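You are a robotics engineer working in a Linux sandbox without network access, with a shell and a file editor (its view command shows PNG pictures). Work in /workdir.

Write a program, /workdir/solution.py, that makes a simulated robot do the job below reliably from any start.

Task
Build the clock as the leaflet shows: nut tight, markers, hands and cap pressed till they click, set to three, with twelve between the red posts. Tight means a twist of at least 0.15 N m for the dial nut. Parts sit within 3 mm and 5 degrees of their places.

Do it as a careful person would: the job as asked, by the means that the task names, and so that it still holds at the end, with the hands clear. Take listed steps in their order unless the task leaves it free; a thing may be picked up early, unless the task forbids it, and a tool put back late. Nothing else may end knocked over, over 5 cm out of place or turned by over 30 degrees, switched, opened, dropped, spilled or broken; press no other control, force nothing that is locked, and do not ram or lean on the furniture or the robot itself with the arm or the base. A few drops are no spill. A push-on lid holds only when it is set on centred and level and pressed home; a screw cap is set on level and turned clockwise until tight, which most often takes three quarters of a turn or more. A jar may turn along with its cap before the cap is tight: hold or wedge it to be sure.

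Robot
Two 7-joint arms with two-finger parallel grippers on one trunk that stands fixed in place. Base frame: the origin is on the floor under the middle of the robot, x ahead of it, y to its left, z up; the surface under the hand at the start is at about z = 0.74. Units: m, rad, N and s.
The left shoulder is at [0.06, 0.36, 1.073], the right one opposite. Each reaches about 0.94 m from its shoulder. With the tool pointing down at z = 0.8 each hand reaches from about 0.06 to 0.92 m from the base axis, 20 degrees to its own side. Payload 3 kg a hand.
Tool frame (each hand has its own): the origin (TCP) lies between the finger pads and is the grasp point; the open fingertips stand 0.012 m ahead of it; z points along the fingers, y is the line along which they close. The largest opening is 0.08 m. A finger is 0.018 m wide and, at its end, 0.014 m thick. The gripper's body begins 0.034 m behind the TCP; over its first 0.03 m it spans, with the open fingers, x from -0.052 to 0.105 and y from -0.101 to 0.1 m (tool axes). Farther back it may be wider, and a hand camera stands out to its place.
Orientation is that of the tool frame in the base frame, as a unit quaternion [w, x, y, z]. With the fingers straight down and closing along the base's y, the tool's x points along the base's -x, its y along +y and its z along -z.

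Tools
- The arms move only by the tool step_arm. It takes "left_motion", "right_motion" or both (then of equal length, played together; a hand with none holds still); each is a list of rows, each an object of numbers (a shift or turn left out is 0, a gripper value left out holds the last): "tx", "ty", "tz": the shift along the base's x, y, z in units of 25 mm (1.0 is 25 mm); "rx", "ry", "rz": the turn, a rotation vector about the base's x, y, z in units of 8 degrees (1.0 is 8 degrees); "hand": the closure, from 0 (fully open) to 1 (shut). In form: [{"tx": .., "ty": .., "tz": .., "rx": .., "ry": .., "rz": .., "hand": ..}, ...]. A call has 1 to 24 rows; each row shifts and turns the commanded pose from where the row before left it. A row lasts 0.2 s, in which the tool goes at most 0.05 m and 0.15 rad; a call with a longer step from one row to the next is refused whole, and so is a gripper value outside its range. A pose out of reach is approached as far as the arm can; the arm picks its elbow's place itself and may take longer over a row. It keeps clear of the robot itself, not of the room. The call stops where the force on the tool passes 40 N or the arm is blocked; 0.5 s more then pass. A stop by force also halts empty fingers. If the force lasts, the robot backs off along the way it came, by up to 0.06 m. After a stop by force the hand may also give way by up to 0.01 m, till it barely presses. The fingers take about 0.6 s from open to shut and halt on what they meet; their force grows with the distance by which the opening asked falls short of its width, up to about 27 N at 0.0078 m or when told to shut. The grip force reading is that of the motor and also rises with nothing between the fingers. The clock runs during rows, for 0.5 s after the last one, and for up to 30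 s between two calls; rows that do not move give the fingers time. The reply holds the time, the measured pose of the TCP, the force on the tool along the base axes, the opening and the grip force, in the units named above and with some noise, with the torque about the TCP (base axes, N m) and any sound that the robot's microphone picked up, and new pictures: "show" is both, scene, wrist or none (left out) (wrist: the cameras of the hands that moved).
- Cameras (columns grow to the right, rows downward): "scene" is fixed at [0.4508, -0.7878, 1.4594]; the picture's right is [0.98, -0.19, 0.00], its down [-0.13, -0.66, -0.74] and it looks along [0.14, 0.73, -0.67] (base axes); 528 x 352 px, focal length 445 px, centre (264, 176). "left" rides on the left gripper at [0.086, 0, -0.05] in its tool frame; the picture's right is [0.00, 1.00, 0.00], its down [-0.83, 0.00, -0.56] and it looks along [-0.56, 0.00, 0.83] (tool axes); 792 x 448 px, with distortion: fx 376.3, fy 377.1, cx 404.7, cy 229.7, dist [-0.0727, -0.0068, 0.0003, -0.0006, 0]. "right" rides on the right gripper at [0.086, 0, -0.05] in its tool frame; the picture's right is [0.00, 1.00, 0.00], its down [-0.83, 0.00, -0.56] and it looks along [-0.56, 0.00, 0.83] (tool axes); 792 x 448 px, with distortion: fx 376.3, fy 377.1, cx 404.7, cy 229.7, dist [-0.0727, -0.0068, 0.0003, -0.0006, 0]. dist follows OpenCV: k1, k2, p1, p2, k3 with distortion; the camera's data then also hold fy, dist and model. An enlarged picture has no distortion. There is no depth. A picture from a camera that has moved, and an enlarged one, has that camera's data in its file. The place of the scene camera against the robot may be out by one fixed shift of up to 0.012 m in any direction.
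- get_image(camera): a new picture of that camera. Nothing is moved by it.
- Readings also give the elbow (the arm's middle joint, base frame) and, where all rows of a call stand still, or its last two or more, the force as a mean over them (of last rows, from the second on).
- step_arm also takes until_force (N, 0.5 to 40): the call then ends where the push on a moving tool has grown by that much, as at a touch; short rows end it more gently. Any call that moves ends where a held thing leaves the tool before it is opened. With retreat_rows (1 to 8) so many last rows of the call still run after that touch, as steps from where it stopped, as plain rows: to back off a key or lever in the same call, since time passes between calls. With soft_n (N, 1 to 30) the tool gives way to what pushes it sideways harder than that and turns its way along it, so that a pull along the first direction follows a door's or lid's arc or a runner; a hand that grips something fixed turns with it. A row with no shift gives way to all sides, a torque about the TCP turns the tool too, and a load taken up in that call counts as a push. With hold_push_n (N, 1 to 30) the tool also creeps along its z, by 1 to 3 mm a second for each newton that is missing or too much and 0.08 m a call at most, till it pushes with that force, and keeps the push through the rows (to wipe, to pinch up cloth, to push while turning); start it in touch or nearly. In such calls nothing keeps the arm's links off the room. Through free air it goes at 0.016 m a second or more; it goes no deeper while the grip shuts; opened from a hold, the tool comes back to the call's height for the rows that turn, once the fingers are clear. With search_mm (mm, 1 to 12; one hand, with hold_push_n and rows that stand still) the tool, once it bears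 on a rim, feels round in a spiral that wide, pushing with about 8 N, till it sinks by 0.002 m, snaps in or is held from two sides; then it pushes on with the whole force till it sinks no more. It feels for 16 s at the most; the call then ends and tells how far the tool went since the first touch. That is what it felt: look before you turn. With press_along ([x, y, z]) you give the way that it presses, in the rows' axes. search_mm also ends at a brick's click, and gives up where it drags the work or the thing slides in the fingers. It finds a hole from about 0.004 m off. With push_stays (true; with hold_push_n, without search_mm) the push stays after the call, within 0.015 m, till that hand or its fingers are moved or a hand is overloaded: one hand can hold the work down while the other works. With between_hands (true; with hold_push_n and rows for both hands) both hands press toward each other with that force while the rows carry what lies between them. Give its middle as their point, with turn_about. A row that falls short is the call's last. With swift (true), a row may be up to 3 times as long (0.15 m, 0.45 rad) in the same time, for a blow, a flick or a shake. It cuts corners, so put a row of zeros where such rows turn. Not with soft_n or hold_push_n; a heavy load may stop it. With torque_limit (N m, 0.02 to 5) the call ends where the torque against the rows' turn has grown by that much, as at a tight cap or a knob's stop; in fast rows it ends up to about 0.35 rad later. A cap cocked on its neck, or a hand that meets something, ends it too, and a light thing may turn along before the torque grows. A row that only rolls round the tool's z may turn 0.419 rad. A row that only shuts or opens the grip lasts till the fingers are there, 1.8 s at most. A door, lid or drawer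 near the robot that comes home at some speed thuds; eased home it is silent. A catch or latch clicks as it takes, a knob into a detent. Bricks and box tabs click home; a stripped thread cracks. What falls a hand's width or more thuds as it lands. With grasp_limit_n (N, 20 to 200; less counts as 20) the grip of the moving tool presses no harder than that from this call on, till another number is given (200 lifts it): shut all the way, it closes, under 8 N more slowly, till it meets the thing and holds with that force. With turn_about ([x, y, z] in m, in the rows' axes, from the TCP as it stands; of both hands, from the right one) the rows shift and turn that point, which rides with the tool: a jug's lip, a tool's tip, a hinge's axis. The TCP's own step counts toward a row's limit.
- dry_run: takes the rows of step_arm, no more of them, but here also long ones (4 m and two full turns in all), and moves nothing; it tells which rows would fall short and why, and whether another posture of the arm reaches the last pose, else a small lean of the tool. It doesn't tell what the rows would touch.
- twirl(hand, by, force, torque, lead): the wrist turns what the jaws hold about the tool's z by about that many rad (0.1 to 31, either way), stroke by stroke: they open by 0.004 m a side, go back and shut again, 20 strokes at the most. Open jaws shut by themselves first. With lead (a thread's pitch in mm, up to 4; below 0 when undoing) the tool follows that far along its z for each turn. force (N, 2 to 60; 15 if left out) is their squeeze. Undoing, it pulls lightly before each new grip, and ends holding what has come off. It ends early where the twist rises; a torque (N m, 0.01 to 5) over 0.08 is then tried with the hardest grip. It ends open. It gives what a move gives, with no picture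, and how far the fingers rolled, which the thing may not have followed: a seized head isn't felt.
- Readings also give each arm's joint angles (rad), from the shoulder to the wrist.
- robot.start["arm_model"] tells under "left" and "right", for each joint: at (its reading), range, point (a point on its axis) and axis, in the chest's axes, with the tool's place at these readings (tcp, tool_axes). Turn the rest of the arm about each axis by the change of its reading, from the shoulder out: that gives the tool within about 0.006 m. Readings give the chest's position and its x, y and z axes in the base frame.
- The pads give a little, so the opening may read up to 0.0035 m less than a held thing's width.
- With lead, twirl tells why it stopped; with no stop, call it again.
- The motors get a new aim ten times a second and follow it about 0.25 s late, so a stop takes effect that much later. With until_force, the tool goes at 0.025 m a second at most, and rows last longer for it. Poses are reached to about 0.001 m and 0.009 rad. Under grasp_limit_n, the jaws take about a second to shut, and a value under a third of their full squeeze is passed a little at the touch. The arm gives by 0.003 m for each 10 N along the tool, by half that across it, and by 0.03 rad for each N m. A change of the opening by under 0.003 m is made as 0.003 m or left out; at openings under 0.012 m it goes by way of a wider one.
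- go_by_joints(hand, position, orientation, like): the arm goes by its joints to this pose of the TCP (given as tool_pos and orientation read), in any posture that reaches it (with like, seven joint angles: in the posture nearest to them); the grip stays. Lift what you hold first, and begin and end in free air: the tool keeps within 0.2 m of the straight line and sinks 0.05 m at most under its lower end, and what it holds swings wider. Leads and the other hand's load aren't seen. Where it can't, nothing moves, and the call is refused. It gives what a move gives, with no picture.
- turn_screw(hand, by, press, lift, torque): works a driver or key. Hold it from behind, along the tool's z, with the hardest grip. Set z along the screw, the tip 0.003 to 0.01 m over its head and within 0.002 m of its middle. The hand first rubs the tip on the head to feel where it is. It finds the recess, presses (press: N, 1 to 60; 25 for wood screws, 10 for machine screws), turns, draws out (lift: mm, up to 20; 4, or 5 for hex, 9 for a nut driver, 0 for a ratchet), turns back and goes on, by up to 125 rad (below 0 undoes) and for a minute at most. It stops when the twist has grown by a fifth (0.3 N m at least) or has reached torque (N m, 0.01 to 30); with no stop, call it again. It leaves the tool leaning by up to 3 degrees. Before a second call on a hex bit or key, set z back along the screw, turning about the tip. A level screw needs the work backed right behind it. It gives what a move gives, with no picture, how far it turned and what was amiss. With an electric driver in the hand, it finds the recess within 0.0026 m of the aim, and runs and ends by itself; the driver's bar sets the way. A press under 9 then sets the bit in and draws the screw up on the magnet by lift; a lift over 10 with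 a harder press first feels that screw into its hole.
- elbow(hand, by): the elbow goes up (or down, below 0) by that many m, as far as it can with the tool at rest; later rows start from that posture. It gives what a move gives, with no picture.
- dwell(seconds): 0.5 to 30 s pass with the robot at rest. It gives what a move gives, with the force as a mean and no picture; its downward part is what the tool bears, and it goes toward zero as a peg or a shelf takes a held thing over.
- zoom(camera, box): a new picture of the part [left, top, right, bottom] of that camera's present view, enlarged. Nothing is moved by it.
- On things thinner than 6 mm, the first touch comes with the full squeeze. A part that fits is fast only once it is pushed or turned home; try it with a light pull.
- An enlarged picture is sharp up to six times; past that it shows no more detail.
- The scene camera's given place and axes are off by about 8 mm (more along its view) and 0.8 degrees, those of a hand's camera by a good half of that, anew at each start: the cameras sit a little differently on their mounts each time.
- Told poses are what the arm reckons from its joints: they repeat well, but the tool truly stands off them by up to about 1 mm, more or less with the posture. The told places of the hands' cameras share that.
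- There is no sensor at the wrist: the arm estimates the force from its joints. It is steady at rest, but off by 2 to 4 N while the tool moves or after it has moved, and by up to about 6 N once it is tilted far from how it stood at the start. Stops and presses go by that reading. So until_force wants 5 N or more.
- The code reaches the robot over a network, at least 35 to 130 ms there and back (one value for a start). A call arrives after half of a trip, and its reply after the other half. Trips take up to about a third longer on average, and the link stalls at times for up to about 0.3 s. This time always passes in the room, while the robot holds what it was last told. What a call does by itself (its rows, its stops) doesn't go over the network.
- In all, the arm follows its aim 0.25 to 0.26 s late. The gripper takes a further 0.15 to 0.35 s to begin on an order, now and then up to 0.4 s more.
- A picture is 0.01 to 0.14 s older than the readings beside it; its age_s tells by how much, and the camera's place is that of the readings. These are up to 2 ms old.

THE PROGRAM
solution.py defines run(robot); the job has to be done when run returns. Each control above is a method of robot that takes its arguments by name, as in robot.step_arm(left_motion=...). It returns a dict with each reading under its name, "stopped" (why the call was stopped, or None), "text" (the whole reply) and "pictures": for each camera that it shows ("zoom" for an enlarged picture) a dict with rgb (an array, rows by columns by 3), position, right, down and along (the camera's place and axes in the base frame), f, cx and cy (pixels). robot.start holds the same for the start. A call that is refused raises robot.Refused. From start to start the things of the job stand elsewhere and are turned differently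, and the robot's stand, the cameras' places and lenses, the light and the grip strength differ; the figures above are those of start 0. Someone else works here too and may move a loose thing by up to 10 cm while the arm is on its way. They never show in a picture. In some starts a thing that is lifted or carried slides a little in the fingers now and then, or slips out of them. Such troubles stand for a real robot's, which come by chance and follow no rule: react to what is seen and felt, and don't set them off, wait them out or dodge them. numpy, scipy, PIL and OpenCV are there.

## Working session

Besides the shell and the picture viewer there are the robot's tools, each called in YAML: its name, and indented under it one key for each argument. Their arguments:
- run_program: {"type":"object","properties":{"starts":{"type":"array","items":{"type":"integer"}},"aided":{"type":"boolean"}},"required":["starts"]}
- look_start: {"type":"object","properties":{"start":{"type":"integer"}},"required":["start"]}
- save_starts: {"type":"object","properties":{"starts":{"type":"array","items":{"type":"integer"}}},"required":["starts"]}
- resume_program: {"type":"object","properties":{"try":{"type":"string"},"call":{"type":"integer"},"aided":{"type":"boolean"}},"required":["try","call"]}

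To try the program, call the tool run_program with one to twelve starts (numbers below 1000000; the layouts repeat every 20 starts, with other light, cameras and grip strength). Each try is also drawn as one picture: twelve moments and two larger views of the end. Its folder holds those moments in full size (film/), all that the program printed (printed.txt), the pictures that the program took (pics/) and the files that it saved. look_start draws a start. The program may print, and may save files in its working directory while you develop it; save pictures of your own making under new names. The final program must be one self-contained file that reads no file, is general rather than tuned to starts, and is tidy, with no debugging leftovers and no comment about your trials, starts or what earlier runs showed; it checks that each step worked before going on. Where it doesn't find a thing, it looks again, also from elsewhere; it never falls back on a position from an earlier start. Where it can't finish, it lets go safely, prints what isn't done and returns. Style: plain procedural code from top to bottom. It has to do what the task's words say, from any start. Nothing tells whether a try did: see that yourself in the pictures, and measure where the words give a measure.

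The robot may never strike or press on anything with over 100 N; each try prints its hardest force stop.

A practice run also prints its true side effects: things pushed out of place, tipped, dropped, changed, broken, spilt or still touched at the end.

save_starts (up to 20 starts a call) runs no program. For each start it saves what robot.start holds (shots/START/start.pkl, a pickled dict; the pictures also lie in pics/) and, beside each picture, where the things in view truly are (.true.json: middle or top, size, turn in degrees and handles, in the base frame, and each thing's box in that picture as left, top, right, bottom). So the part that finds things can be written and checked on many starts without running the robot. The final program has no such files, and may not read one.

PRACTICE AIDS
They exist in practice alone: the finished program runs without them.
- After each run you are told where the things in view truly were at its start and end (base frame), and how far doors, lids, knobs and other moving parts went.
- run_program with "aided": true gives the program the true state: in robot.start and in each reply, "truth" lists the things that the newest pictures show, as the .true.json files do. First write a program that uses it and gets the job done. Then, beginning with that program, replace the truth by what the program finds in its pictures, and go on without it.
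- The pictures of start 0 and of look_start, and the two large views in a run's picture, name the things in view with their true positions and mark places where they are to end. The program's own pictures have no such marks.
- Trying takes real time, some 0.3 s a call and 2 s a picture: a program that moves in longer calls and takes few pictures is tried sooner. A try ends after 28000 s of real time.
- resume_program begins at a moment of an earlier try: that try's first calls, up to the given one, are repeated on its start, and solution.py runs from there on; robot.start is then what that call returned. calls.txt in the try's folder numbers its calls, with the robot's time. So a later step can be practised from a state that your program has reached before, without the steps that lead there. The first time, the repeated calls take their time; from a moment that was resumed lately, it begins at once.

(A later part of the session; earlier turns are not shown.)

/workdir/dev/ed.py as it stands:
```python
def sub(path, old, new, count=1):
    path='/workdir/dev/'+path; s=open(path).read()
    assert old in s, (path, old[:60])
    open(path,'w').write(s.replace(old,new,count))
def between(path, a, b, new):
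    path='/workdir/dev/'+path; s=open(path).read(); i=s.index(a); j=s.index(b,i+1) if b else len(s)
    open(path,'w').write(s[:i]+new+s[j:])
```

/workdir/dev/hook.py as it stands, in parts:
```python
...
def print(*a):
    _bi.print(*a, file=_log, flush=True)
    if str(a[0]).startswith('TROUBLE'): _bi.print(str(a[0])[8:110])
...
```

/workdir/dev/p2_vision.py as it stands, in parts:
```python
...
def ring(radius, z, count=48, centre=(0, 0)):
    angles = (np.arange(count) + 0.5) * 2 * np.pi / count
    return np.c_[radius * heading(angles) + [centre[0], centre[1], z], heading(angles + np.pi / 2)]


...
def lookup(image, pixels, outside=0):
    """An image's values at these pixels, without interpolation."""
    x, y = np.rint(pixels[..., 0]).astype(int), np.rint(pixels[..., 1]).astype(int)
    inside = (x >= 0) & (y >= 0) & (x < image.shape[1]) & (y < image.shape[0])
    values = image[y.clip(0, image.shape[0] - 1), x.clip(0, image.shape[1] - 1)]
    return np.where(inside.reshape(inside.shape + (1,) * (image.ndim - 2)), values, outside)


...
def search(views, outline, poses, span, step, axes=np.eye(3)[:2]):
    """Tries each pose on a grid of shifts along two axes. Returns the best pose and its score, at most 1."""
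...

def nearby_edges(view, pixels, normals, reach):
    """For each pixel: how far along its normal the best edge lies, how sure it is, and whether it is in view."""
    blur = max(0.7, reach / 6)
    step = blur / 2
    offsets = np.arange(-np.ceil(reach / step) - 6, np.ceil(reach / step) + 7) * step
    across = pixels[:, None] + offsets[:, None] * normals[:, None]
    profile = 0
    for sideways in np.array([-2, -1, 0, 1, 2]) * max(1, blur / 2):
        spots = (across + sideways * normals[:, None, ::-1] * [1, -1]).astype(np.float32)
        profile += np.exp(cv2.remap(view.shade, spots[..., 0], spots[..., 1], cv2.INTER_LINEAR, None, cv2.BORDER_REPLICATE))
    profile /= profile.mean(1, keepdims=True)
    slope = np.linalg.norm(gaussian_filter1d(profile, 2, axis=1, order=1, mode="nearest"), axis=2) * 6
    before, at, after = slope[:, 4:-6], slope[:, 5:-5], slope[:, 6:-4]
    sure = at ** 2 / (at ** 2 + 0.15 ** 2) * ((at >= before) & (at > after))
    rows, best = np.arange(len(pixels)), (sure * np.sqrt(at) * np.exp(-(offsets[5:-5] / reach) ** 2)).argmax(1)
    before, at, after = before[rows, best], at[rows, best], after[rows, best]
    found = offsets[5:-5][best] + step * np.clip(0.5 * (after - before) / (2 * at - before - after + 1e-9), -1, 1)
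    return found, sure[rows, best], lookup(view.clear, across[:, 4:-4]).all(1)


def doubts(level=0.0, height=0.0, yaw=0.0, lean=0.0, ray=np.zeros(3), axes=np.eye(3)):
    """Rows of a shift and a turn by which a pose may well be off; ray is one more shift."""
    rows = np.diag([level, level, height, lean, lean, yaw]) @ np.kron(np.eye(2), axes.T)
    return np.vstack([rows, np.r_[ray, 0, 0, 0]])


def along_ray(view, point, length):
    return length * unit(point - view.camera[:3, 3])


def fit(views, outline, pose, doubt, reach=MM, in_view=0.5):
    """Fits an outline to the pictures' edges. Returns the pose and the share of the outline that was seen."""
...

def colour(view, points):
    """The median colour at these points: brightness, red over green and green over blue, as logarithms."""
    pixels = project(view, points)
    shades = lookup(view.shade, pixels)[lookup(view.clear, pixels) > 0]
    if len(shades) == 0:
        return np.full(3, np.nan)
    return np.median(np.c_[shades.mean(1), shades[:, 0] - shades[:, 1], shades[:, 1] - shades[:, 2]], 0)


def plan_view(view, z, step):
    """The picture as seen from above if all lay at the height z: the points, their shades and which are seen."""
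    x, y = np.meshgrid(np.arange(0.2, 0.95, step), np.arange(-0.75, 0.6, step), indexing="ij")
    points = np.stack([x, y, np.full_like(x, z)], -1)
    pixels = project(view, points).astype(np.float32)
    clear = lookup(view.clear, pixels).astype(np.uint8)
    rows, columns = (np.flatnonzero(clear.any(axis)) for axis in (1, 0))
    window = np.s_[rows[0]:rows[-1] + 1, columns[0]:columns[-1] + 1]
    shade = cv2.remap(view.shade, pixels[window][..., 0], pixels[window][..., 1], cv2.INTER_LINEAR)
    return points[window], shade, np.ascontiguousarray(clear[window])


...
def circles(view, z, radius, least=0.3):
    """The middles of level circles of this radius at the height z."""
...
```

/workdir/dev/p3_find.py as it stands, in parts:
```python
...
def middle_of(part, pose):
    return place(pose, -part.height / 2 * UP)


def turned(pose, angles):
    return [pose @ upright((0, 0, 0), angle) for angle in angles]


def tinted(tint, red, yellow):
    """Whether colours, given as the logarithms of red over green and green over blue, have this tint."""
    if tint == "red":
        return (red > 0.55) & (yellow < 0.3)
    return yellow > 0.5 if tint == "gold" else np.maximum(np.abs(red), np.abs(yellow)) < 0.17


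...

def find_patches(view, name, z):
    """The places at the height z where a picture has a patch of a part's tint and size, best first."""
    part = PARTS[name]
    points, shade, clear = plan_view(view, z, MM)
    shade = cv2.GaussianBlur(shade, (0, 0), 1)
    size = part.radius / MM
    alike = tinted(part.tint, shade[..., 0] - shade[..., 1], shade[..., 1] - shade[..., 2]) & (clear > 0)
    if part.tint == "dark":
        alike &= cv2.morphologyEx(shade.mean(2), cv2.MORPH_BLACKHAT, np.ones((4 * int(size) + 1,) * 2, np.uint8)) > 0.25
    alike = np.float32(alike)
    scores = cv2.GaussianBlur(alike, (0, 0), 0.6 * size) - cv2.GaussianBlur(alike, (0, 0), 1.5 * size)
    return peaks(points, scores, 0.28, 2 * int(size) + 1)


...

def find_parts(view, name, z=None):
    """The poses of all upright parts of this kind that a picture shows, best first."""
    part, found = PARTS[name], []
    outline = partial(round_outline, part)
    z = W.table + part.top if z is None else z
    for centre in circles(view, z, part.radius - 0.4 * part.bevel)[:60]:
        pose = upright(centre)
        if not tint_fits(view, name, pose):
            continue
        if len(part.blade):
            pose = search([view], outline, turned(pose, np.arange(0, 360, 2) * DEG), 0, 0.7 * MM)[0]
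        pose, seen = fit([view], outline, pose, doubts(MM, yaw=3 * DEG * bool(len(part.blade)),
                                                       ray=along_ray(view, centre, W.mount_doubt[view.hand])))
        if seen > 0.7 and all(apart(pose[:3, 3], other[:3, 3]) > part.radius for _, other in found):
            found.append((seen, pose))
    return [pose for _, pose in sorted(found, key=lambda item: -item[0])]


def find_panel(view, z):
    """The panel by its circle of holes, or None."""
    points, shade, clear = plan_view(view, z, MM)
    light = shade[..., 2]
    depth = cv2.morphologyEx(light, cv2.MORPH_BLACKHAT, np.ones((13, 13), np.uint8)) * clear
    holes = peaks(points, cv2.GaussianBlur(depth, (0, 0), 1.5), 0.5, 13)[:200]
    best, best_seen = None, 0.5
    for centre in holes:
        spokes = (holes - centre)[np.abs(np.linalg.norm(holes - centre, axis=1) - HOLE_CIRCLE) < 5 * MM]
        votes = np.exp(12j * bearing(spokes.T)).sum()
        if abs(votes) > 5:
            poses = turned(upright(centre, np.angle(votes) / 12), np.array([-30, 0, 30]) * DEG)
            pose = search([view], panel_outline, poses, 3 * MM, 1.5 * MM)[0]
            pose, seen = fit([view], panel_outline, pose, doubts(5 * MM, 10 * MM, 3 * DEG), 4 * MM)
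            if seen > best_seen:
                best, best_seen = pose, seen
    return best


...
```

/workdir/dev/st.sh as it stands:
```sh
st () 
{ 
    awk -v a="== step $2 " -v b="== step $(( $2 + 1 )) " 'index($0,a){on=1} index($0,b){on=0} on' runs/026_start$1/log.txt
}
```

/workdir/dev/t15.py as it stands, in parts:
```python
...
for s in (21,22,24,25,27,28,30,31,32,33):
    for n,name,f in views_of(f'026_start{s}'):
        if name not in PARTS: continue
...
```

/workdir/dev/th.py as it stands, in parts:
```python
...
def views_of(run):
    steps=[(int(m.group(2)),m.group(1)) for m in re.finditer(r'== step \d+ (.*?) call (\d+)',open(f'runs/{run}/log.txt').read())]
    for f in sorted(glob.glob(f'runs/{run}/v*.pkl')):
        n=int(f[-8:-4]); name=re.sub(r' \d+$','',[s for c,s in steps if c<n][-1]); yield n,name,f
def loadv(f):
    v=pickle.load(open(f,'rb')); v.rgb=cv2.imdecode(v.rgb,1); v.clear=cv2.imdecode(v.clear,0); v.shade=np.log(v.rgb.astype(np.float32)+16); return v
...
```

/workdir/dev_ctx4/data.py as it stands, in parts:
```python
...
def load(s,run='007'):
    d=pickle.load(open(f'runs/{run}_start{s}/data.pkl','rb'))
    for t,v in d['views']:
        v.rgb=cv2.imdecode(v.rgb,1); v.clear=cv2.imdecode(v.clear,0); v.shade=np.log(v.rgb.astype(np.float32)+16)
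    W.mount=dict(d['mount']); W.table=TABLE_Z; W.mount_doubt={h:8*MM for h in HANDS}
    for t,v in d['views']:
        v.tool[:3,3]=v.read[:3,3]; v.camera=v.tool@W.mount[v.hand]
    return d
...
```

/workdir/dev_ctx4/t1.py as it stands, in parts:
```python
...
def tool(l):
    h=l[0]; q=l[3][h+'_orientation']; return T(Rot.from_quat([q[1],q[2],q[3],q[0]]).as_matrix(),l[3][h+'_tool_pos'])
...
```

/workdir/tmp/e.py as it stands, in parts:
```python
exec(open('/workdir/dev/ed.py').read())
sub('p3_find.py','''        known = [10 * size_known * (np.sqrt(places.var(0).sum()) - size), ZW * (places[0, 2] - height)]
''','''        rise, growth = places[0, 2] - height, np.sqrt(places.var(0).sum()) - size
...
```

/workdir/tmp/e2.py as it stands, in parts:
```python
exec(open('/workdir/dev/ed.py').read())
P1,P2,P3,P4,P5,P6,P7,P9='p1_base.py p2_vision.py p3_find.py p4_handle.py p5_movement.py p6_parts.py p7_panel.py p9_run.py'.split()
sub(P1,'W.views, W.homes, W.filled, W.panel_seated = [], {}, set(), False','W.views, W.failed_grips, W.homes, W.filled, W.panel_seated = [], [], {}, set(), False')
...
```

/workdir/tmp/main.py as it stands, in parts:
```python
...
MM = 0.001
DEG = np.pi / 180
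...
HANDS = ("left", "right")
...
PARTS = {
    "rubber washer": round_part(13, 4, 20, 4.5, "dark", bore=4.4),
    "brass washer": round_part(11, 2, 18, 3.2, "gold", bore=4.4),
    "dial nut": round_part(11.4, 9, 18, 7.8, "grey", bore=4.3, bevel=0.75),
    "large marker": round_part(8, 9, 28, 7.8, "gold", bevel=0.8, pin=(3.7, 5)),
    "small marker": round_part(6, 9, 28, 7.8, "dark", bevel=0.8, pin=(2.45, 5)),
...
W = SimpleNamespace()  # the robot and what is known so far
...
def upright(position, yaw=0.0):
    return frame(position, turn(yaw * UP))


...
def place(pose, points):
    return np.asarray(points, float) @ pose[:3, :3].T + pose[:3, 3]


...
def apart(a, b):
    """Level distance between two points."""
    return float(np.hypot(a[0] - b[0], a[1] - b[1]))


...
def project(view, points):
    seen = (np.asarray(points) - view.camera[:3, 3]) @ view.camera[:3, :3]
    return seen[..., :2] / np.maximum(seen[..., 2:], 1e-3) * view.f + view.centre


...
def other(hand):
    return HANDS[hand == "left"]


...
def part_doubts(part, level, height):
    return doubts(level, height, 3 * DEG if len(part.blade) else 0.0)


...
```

View /workdir/tmp/a.png

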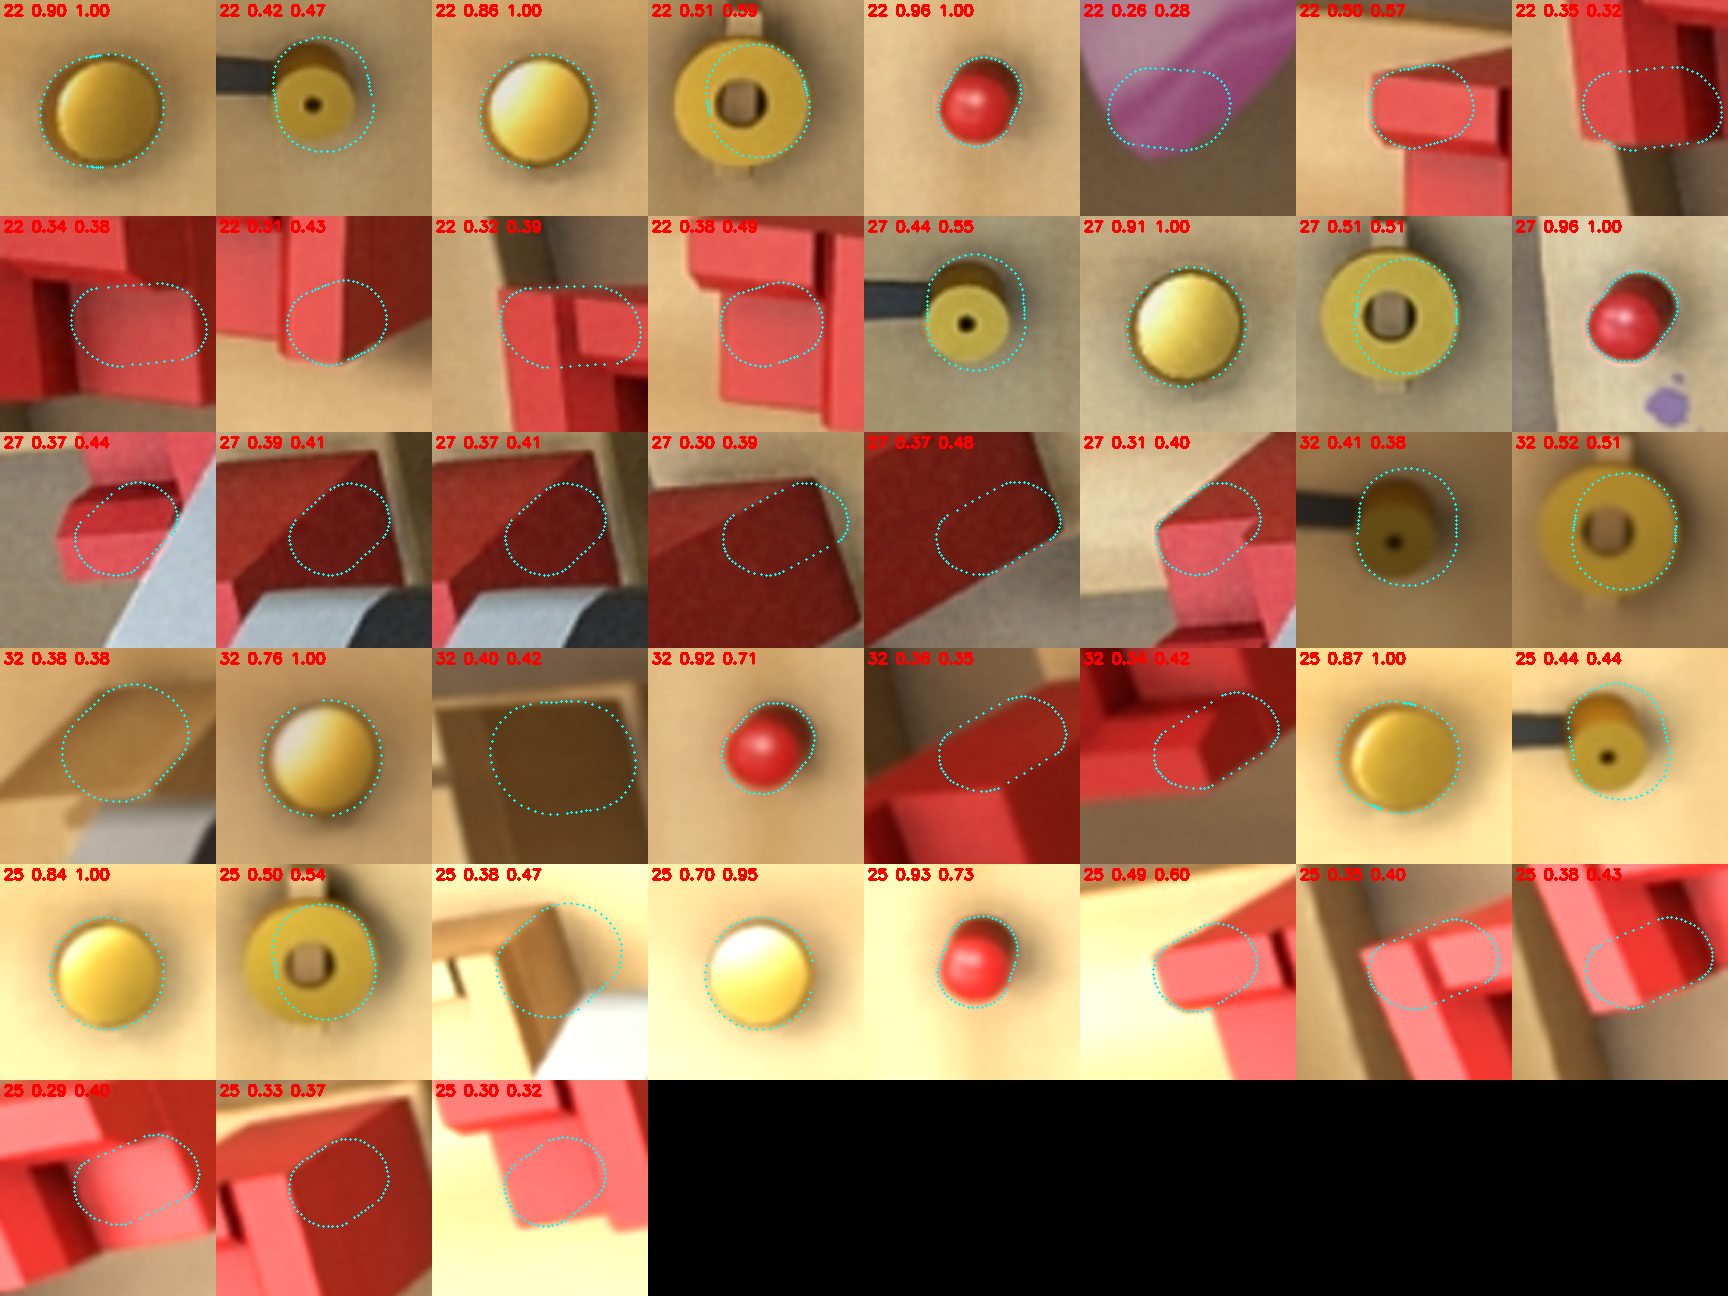

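```bash
cd /workdir; python3 - <<'E'
exec(open('dev/ed.py').read())
between('p3_find.py','def tinted(','def find_patches(','''def tinted(tint, shades):
    """Which of these shades, given as the logarithms of red, green and blue, have this tint."""
    red, yellow = shades[..., 0] - shades[..., 1], shades[..., 1] - shades[..., 2]
    if tint == "red":
        return (red > 0.5) & (yellow < 0.35)
    if tint == "gold":
        return (yellow > 0.5) & (red < 0.55)
    return (np.abs(red) < 0.17) & (np.abs(yellow - 0.03) < 0.2)


def shades_at(view, points):
    pixels = project(view, points)
    return lookup(view.shade, pixels)[lookup(view.clear, pixels) > 0]


def tint_fits(view, name, pose):
    """Whether a good share of a part has its tint; the rest may glare or mirror what is near."""
    part = PARTS[name]
    radii = part.bore + np.array([0.3, 0.55, 0.8]) * (part.radius - part.bore)
    body = np.vstack([ring(radius, -share * part.height, 16) for radius in radii for share in (0.1, 0.5)])
    shades = shades_at(view, place(pose, body[:, :3]))
    around = shades_at(view, middle_of(part, pose) + ring(part.radius + 9 * MM, 0)[:, :3])
    if len(shades) < 10 or len(around) < 5:
        return False
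    fitting = tinted(part.tint, shades)
    if part.tint == "dark":
        fitting &= shades.mean(1) < np.percentile(around.mean(1), 80) - 0.15
    return fitting.mean() > 0.2


''')
sub('p3_find.py','tinted(part.tint, shade[..., 0] - shade[..., 1], shade[..., 1] - shade[..., 2]) & (clear > 0)','tinted(part.tint, shade) & (clear > 0)')
between('p2_vision.py','def colour(','def plan_view(','')
between('p3_find.py','def find_parts(','def find_panel(','''def find_parts(view, name, z=None, least=0.6):
    """The poses of all upright parts of this kind that a picture shows, best first."""
    part, found = PARTS[name], []
    outline = partial(round_outline, part)
    z = W.table + part.top if z is None else z
    for centre in circles(view, z, part.radius - 0.4 * part.bevel)[:60]:
        pose = upright(centre)
        if not tint_fits(view, name, pose):
            continue
        if len(part.blade):
            pose = search([view], outline, turned(pose, np.arange(0, 360, 2) * DEG), 0, 0.7 * MM)[0]
        pose = search([view], outline, [pose], 2 * MM, 0.5 * MM)[0]
        doubt = part_doubts(part, MM, 0) + doubts(ray=along_ray(view, centre, W.mount_doubt[view.hand]))
        pose = fit([view], outline, pose, doubt)[0]
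        score = likeness([view], outline, pose)
        if score > least and all(apart(pose[:3, 3], other[:3, 3]) > part.radius for _, other in found):
            found.append((score, pose))
    W.scores = sorted([round(s, 2) for s, _ in found])[::-1]
    return [pose for _, pose in sorted(found, key=lambda item: -item[0])]


''')
sub('p2_vision.py','def nearby_edges(','''def likeness(views, outline, pose):
    """How well the pictures show an outline at this pose, from 0 to 1."""
    return np.mean([search([view], outline, [pose], 0.5 * MM, 0.5 * MM)[1] for view in views])


def nearby_edges(''')
E
cat > dev/t14.py <<'E'
exec(open('dev/th.py').read())
for s in sys.argv[1:]:
    run='026_start'+s; n,d=pickle.load(open(f'runs/{run}/ck3.pkl','rb')); vars(W).update(d); W.table=.74; W.views=[]
    fs=list(views_of(run)); good=dict(W.mount); print(s,end=': ')
    for hand in HANDS:
      v=loadv([f for n,name,f in fs if hand in name][0]); v.clear[:]=cv2.erode((v.rgb.sum(2)>0).astype("u1"),np.ones((5,5),"u1"))
      v.camera=v.tool@good[hand]; W.mount_doubt[hand]=1.5*MM; v.fields={}
      for nm in PARTS:
        if (nm=='hour hand')!=(hand=='right'): continue
        find_parts(v,nm,least=0.2); k={'large marker':4,'small marker':8}.get(nm,1); sc=W.scores+[0]*9
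        print(nm[:5],f'{sc[k-1]:.2f}/{sc[k]:.2f}',end='  ')
    print()
E
time python3 dev/t14.py 21 22 24 25 27 28 30 31 32 33
```

```text
21: rubbe 0.75/0.56  brass 0.73/0.40  dial  0.86/0.36  large 0.40/0.36  small 0.94/0.41  minut 0.86/0.47  cap 0.95/0.41  hour  0.88/0.00  
22: rubbe 0.77/0.29  brass 0.84/0.39  dial  0.92/0.33  large 0.73/0.42  small 0.95/0.41  minut 0.89/0.47  cap 0.96/0.57  hour  0.86/0.52  
24: rubbe 0.59/0.27  brass 0.69/0.40  dial  0.78/0.31  large 0.82/0.48  small 0.95/0.46  minut 0.88/0.44  cap 0.89/0.45  hour  0.88/0.25  
25: rubbe 0.78/0.21  brass 0.76/0.36  dial  0.84/0.24  large 0.62/0.49  small 0.92/0.40  minut 0.87/0.39  cap 0.93/0.57  hour  0.85/0.48  
27: rubbe 0.77/0.54  brass 0.83/0.40  dial  0.91/0.37  large 0.49/0.43  small 0.96/0.47  minut 0.90/0.49  cap 0.96/0.36  hour  0.85/0.37  
28: rubbe 0.79/0.49  brass 0.87/0.37  dial  0.88/0.31  large 0.82/0.47  small 0.96/0.44  minut 0.90/0.47  cap 0.95/0.51  hour  0.87/0.63  
30: rubbe 0.69/0.34  brass 0.74/0.40  dial  0.90/0.41  large 0.33/0.00  small 0.89/0.52  minut 0.86/0.47  cap 0.91/0.52  hour  0.58/0.43  
31: rubbe 0.80/0.27  brass 0.80/0.42  dial  0.91/0.36  large 0.82/0.55  small 0.96/0.44  minut 0.88/0.49  cap 0.96/0.52  hour  0.89/0.60  
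32: rubbe 0.72/0.23  brass 0.73/0.34  dial  0.85/0.35  large 0.45/0.41  small 0.91/0.47  minut 0.84/0.44  cap 0.92/0.28  hour  0.85/0.60  
33: rubbe 0.76/0.25  brass 0.74/0.41  dial  0.85/0.35  large 0.79/0.45  small 0.94/0.43  minut 0.88/0.48  cap 0.94/0.41  hour  0.87/0.62  
real	0m44.829s
user	0m42.395s
sys	0m2.489s
```

```bash
cd /workdir; cat > dev/t16.py <<'E'
exec(open('dev/th.py').read())
tiles=[]
for s in (21,27,30,32):
    run=f'026_start{s}'; n,d=pickle.load(open(f'runs/{run}/ck3.pkl','rb')); vars(W).update(d); W.table=.74; W.views=[]
    fs=list(views_of(run)); v=loadv([f for n,name,f in fs if 'left' in name][0]); v.clear[:]=cv2.erode((v.rgb.sum(2)>0).astype("u1"),np.ones((5,5),"u1"))
    v.camera=v.tool@W.mount['left']; v.fields={}
    ps=find_parts(v,'small marker'); c=np.mean([p[:3,3] for p in ps],0); q=project(v,c).astype(int)
    im=v.rgb.copy(); name='large marker'; part=PARTS[name]; o=partial(round_outline,part)
    for i,c in enumerate(circles(v,.768,part.radius-.4*part.bevel)[:25]):
        u=project(v,c).astype(int); p=search([v],o,[upright(c)],2*MM,.5*MM)
        cv2.putText(im,f'{i} {int(tint_fits(v,name,upright(c)))} {p[1]:.2f}',(u[0]-30,u[1]-30),0,.55,(255,0,0),2)
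    im=cv2.copyMakeBorder(im,300,300,400,400,0); tiles.append(im[q[1]:q[1]+480,q[0]:q[0]+800,::-1])
cv2.imwrite('tmp/a.png',np.vstack([np.hstack(tiles[i:i+2]) for i in range(0,len(tiles),2)]))
E
python3 dev/t16.py
```

```text
(no output)
```

View /workdir/tmp/a.png

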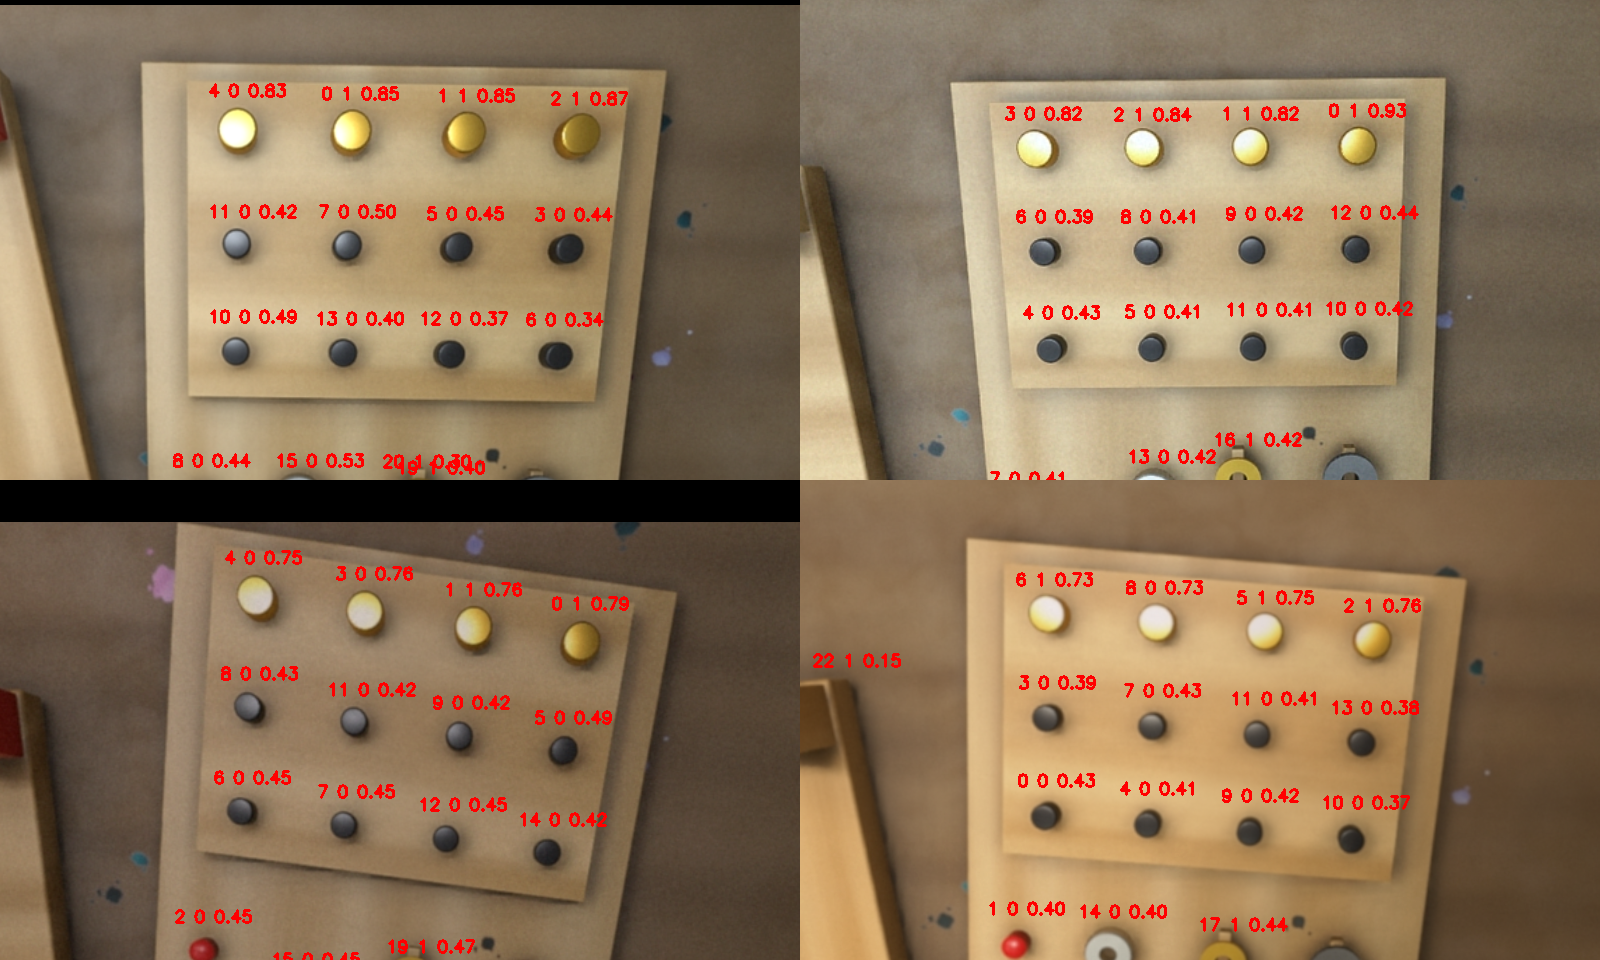

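```bash
cd /workdir; . dev/st.sh; st 27 6 | grep -A14 "down \[" | cut -c1-330 | head -34; echo; st 28 6 | grep -A9 "down \[" | cut -c1-330 | head -14; echo; for s in 21 27 28; do st $s 3 | grep -B3 -A3 "  grip" | head -7| cut -c1-250; done
```

```text
   down [-0.42 -0.78  4.96]
  #414 t569 twirl 0 {'by': 31, 'force': 15, 'torque': 0.24, 'lead': 1.0} l [ 569.1 -124.3  821.6] F[-1. -1.  0.] w35.0  fingers rolled: 20.246 strokes: 7
  #415 t628 twirl 0 {'by': 31, 'force': 15, 'torque': 0.24, 'lead': 1.0} l [ 569.3 -124.7  821.3] F[-1. -0.  0.] w35.0  fingers rolled: 15.708 strokes: 6
  #416 t717 twirl 0 {'by': 31, 'force': 15, 'torque': 0.24, 'lead': 1.0} l [ 569.5 -120.3  821.1] F[-0. -1. -0.] w34.6  fingers rolled: 11.589 strokes: 9
  #417 t760 twirl 0 {'by': 31, 'force': 15, 'torque': 0.24, 'lead': 1.0} l [ 566.2 -119.   820.8] F[-1. -0. -0.] w34.2  fingers rolled: 2.112 strokes: 5 stopped: the twist at the wrist rose to the torque asked for
  #418 t762 step_arm 6  l [ 566.6 -119.5  821.1] F[ 1. -0.  0.] w34.2 
  #419 t763 step_arm 1{'hand': 1.0}  l [ 566.6 -119.9  821.3] F[ 1. -3.  0.] w21.3 
  #420 t765 step_arm 5 {'torque_limit': 0.24} l [ 565.9 -119.2  821.2] F[-2. -1.  1.] w21.4 
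   twist -14.7 False
  #421 t766 step_arm 1{'hand': 0.59}  l [ 566.4 -118.5  821.1] F[ 0. -1.  0.] w32.5 
  #422 t805 twirl 0 {'by': 31, 'force': 15, 'torque': 0.24, 'lead': 1.0} l [ 567.9 -119.8  824.2] F[-2. -0. -1.] w3.8  fingers rolled: 2.88 strokes: 4 stopped: the grip shut on nothing
  #423 t806 step_arm 1{'hand': 1.0}  l [ 567.9 -119.8  824.2] F[-2.  0. -1.] w3.8 
  #424 t807 step_arm 5 {'torque_limit': 0.24} l [ 567.6 -120.   824.3] F[-2.  0.  1.] w3.8 
   twist -14.9 False
  #425 t809 step_arm 1{'hand': 0.59}  l [ 567.6 -120.   824.2] F[-1.  1.  0.] w32.8 

   down [0.55 0.38 6.51]
  #301 t443 twirl 0 {'by': 31, 'force': 15, 'torque': 0.24, 'lead': 1.0} l [ 592.8 -128.1  818.7] F[ 1.  0. -1.] w34.4 fingers rolled: 20.071 strokes: 7
  #302 t503 twirl 0 {'by': 31, 'force': 15, 'torque': 0.24, 'lead': 1.0} l [ 593.1 -128.4  816.5] F[ 0. -1.  0.] w34.4 fingers rolled: 15.708 strokes: 6
  #303 t551 twirl 0 {'by': 31, 'force': 15, 'torque': 0.24, 'lead': 1.0} l [ 593.4 -128.6  816.3] F[-0. -0.  1.] w34.4 fingers rolled: 7.191 strokes: 5 stopped: the twist at the wrist rose to the torque asked for
  #304 t552 step_arm 1{'hand': 1.0}  l [ 593.4 -128.6  816.3] F[-0. -0.  1.] w21.3 
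  #305 t553 step_arm 5 {'torque_limit': 0.24} l [ 593.5 -128.5  816.3] F[ 1. -1. -2.] w21.6 stopped in row 3 (left hand): the torque grew by the amount asked; the commanded pose is now the measured one
   twist -3.2 True
  #306 t554 step_arm 1{'hand': 0.59}  l [ 593.4 -128.6  816.3] F[ 0. -1. -2.] w32.5 
  #307 t555 step_arm 2  l [ 593.2 -128.   845.8] F[-0. -1. -1.] w32.5 
  #308 t556 step_arm 1  l [ 593.9 -128.4  880.3] F[ 0. -1. -2.] w32.5 

  #117 t156 step_arm 1  l [547.8 301.  775.5] F[1. 3. 2.] w36.4 
  #118 t158 step_arm 5 {'until_force': 6.0} l [548.  301.1 767. ] F[0. 0. 0.] w36.4 
  #119 t159 step_arm 1{'hand': 0.7124999999999999}  l [548.1 301.2 766.9] F[0. 0. 0.] w23.9 
   grip [-0.28  0.    7.43] 0 False
  #120 t160 step_arm 3  l [548.2 301.1 774.6] F[ 3.  0. -1.] w22.9 stopped in row 3 (left hand): the held thing left the tool; the commanded pose is now the measured one
TROUBLE rubber washer: the rubber washer slipped out of the fingers
  #122 t162 step_arm 1{'hand': 0.6387499999999999}  l [548.2 301.2 774.5] F[ 3.  0. -1.] w28.9 
  #113 t145 step_arm 1  l [606.1 213.  778. ] F[-0. -1.  1.] w36.3 
  #114 t147 step_arm 5 {'until_force': 6.0} l [607.  212.9 768.1] F[-1. -1.  2.] w36.3 
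  #115 t148 step_arm 1{'hand': 0.7124999999999999}  l [607.  212.9 768.1] F[-1. -1.  2.] w23.5 
   grip [0.64 0.01 7.59] 0 False
  #116 t149 step_arm 3  l [606.5 212.9 774.2] F[-1. -1. -1.] w21.0 stopped in row 2 (left hand): the held thing left the tool; the commanded pose is now the measured one
TROUBLE rubber washer: the rubber washer slipped out of the fingers
  #118 t151 step_arm 1{'hand': 0.6625}  l [606.7 212.9 774.2] F[-1. -1. -1.] w26.9 
  #108 t140 step_arm 1  l [660.3 214.5 778.7] F[-2. -1.  0.] w36.4 
  #109 t141 step_arm 5 {'until_force': 6.0} l [660.9 214.6 767.8] F[-1. -3. -1.] w36.4 
  #110 t142 step_arm 1{'hand': 0.7124999999999999}  l [661.  214.6 767.9] F[-1. -3. -1.] w24.4 
   grip [0.63 0.   7.18] 0 False
  #111 t144 step_arm 3  l [661.  214.7 777.6] F[-1. -1. -2.] w24.4 
  #112 t145 step_arm 3  l [660.7 214.6 879.2] F[ 0. -1. -1.] w24.4 
  #113 t147 step_arm 9  l [ 593.3 -127.7  879.6] F[ 1. -1.  1.] w24.4 
```

```bash
cd /workdir; . dev/st.sh; for s in 21 22 24 25 27 28 30 31 32 33; do echo -n "$s: "; for k in 3 5 6 7; do st $s $k | grep -B1 -A2 "  grip" | grep -o " w[0-9.]*" | tr -d '\n'; echo -n " |"; done; echo; done; grep -h "hand': 0.71" runs/0[01]*/log.txt runs/02[0-5]*/log.txt | grep -o "0.712499.* w[0-9.]*" | grep -o "w.*" | tr '\n' ' '; grep -n "rubber" dev_ctx2/*.py | grep -v "^.*PARTS = " | cut -c1-200 | head
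```

```text
21:  w23.9 w22.9 w w w24.3 w24.3 w24.3 | w20.8 w20.8 w20.8 | w21.8 w21.8 w21.8 | w14.3 w14.3 w14.3 |
22:  w24.4 w24.4 w24.4 | w20.9 w20.9 w20.9 | w22.0 w22.0 w22.0 | w14.5 w14.5 w14.5 |
24:  w23.8 w23.8 w23.8 | w20.7 w20.7 w20.7 | w21.4 w21.4 w21.4 | w14.3 w14.3 w14.3 |
25:  w24.3 w24.3 w24.3 | w20.8 w20.8 w20.8 | w22.1 w22.1 w22.1 | w14.1 w14.1 w14.1 |
27:  w23.5 w21.0 w w w24.3 w24.3 w24.3 | w21.0 w21.0 w21.0 | w22.2 w22.2 w22.2 | w14.6 w14.6 w14.6 |
28:  w24.4 w24.4 w24.4 | w21.0 w21.0 w21.0 | w21.6 w21.6 w21.6 | w14.6 w14.6 w14.6 |
30:  w24.1 w24.1 w24.1 | w20.7 w20.7 w20.7 | w21.8 w21.8 w21.8 | w14.6 w14.6 w14.6 |
31:  w23.8 w23.8 w23.8 | w20.5 w20.5 w20.5 | w21.3 w21.3 w21.3 | w14.1 w14.1 w14.1 |
32:  w24.2 w24.2 w24.2 | w20.6 w20.6 w20.6 | w22.1 w22.1 w22.1 | w14.4 w14.4 w14.4 |
33:  w24.3 w24.3 w24.3 | w20.7 w20.7 w20.7 | w21.3 w21.3 w21.3 | w14.1 w14.1 w14.1 |
w24.0 w24.5 w24.4 w24.5 w24.6 w24.1 w24.4 w24.6 dev_ctx2/p1_base.py:1:"""Builds the poured clock: movement, rubber washer, panel, brass washer, nut, markers, hands, cap."""
dev_ctx2/p1_base.py:42:    "rubber washer": round_part(13, 4, 20, 4.5, "grey", bore=4.4),
dev_ctx2/p6_parts.py:35:    if touch_down(hand, goal[2], step=1.5 * MM) or not grip(hand, 2 * part.radius, name == "rubber washer"):
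dev_ctx2/p9_run.py:6:         ("rubber washer", partial(fit_washer, "rubber washer", CASE_HEIGHT, CASE_HEIGHT)),
dev_ctx2/t4.py:9:pts={'brass':[(36,360,410),(47,224,232),(52,258,234),(54,429,74)],'rubber':[(36,392,25),(47,572,217),(52,540,232),(54,710,72)],
dev_ctx2/t4.py:16:        if n in ('brass','rubber','nut'): out.append([(X[2]-dict(brass=.758,rubber=.760,nut=.758)[n])*3000])
dev_ctx2/t4.py:23:width('rubber',47,(488,219),(657,215),.76);width('rubber hole',47,(544,218),(601,216),.76)
dev_ctx2/t8.py:11:    print(s,np.round(C[:2]*1000),'shaftL',sr('left',C,.82),'R',sr('right',C,.82),'needR',[h for h in range(12) if L[h]<.02],'minR',round(min(R)*1000),'Rlarge',lm,'Rsmall',sm[:4],'nut
```

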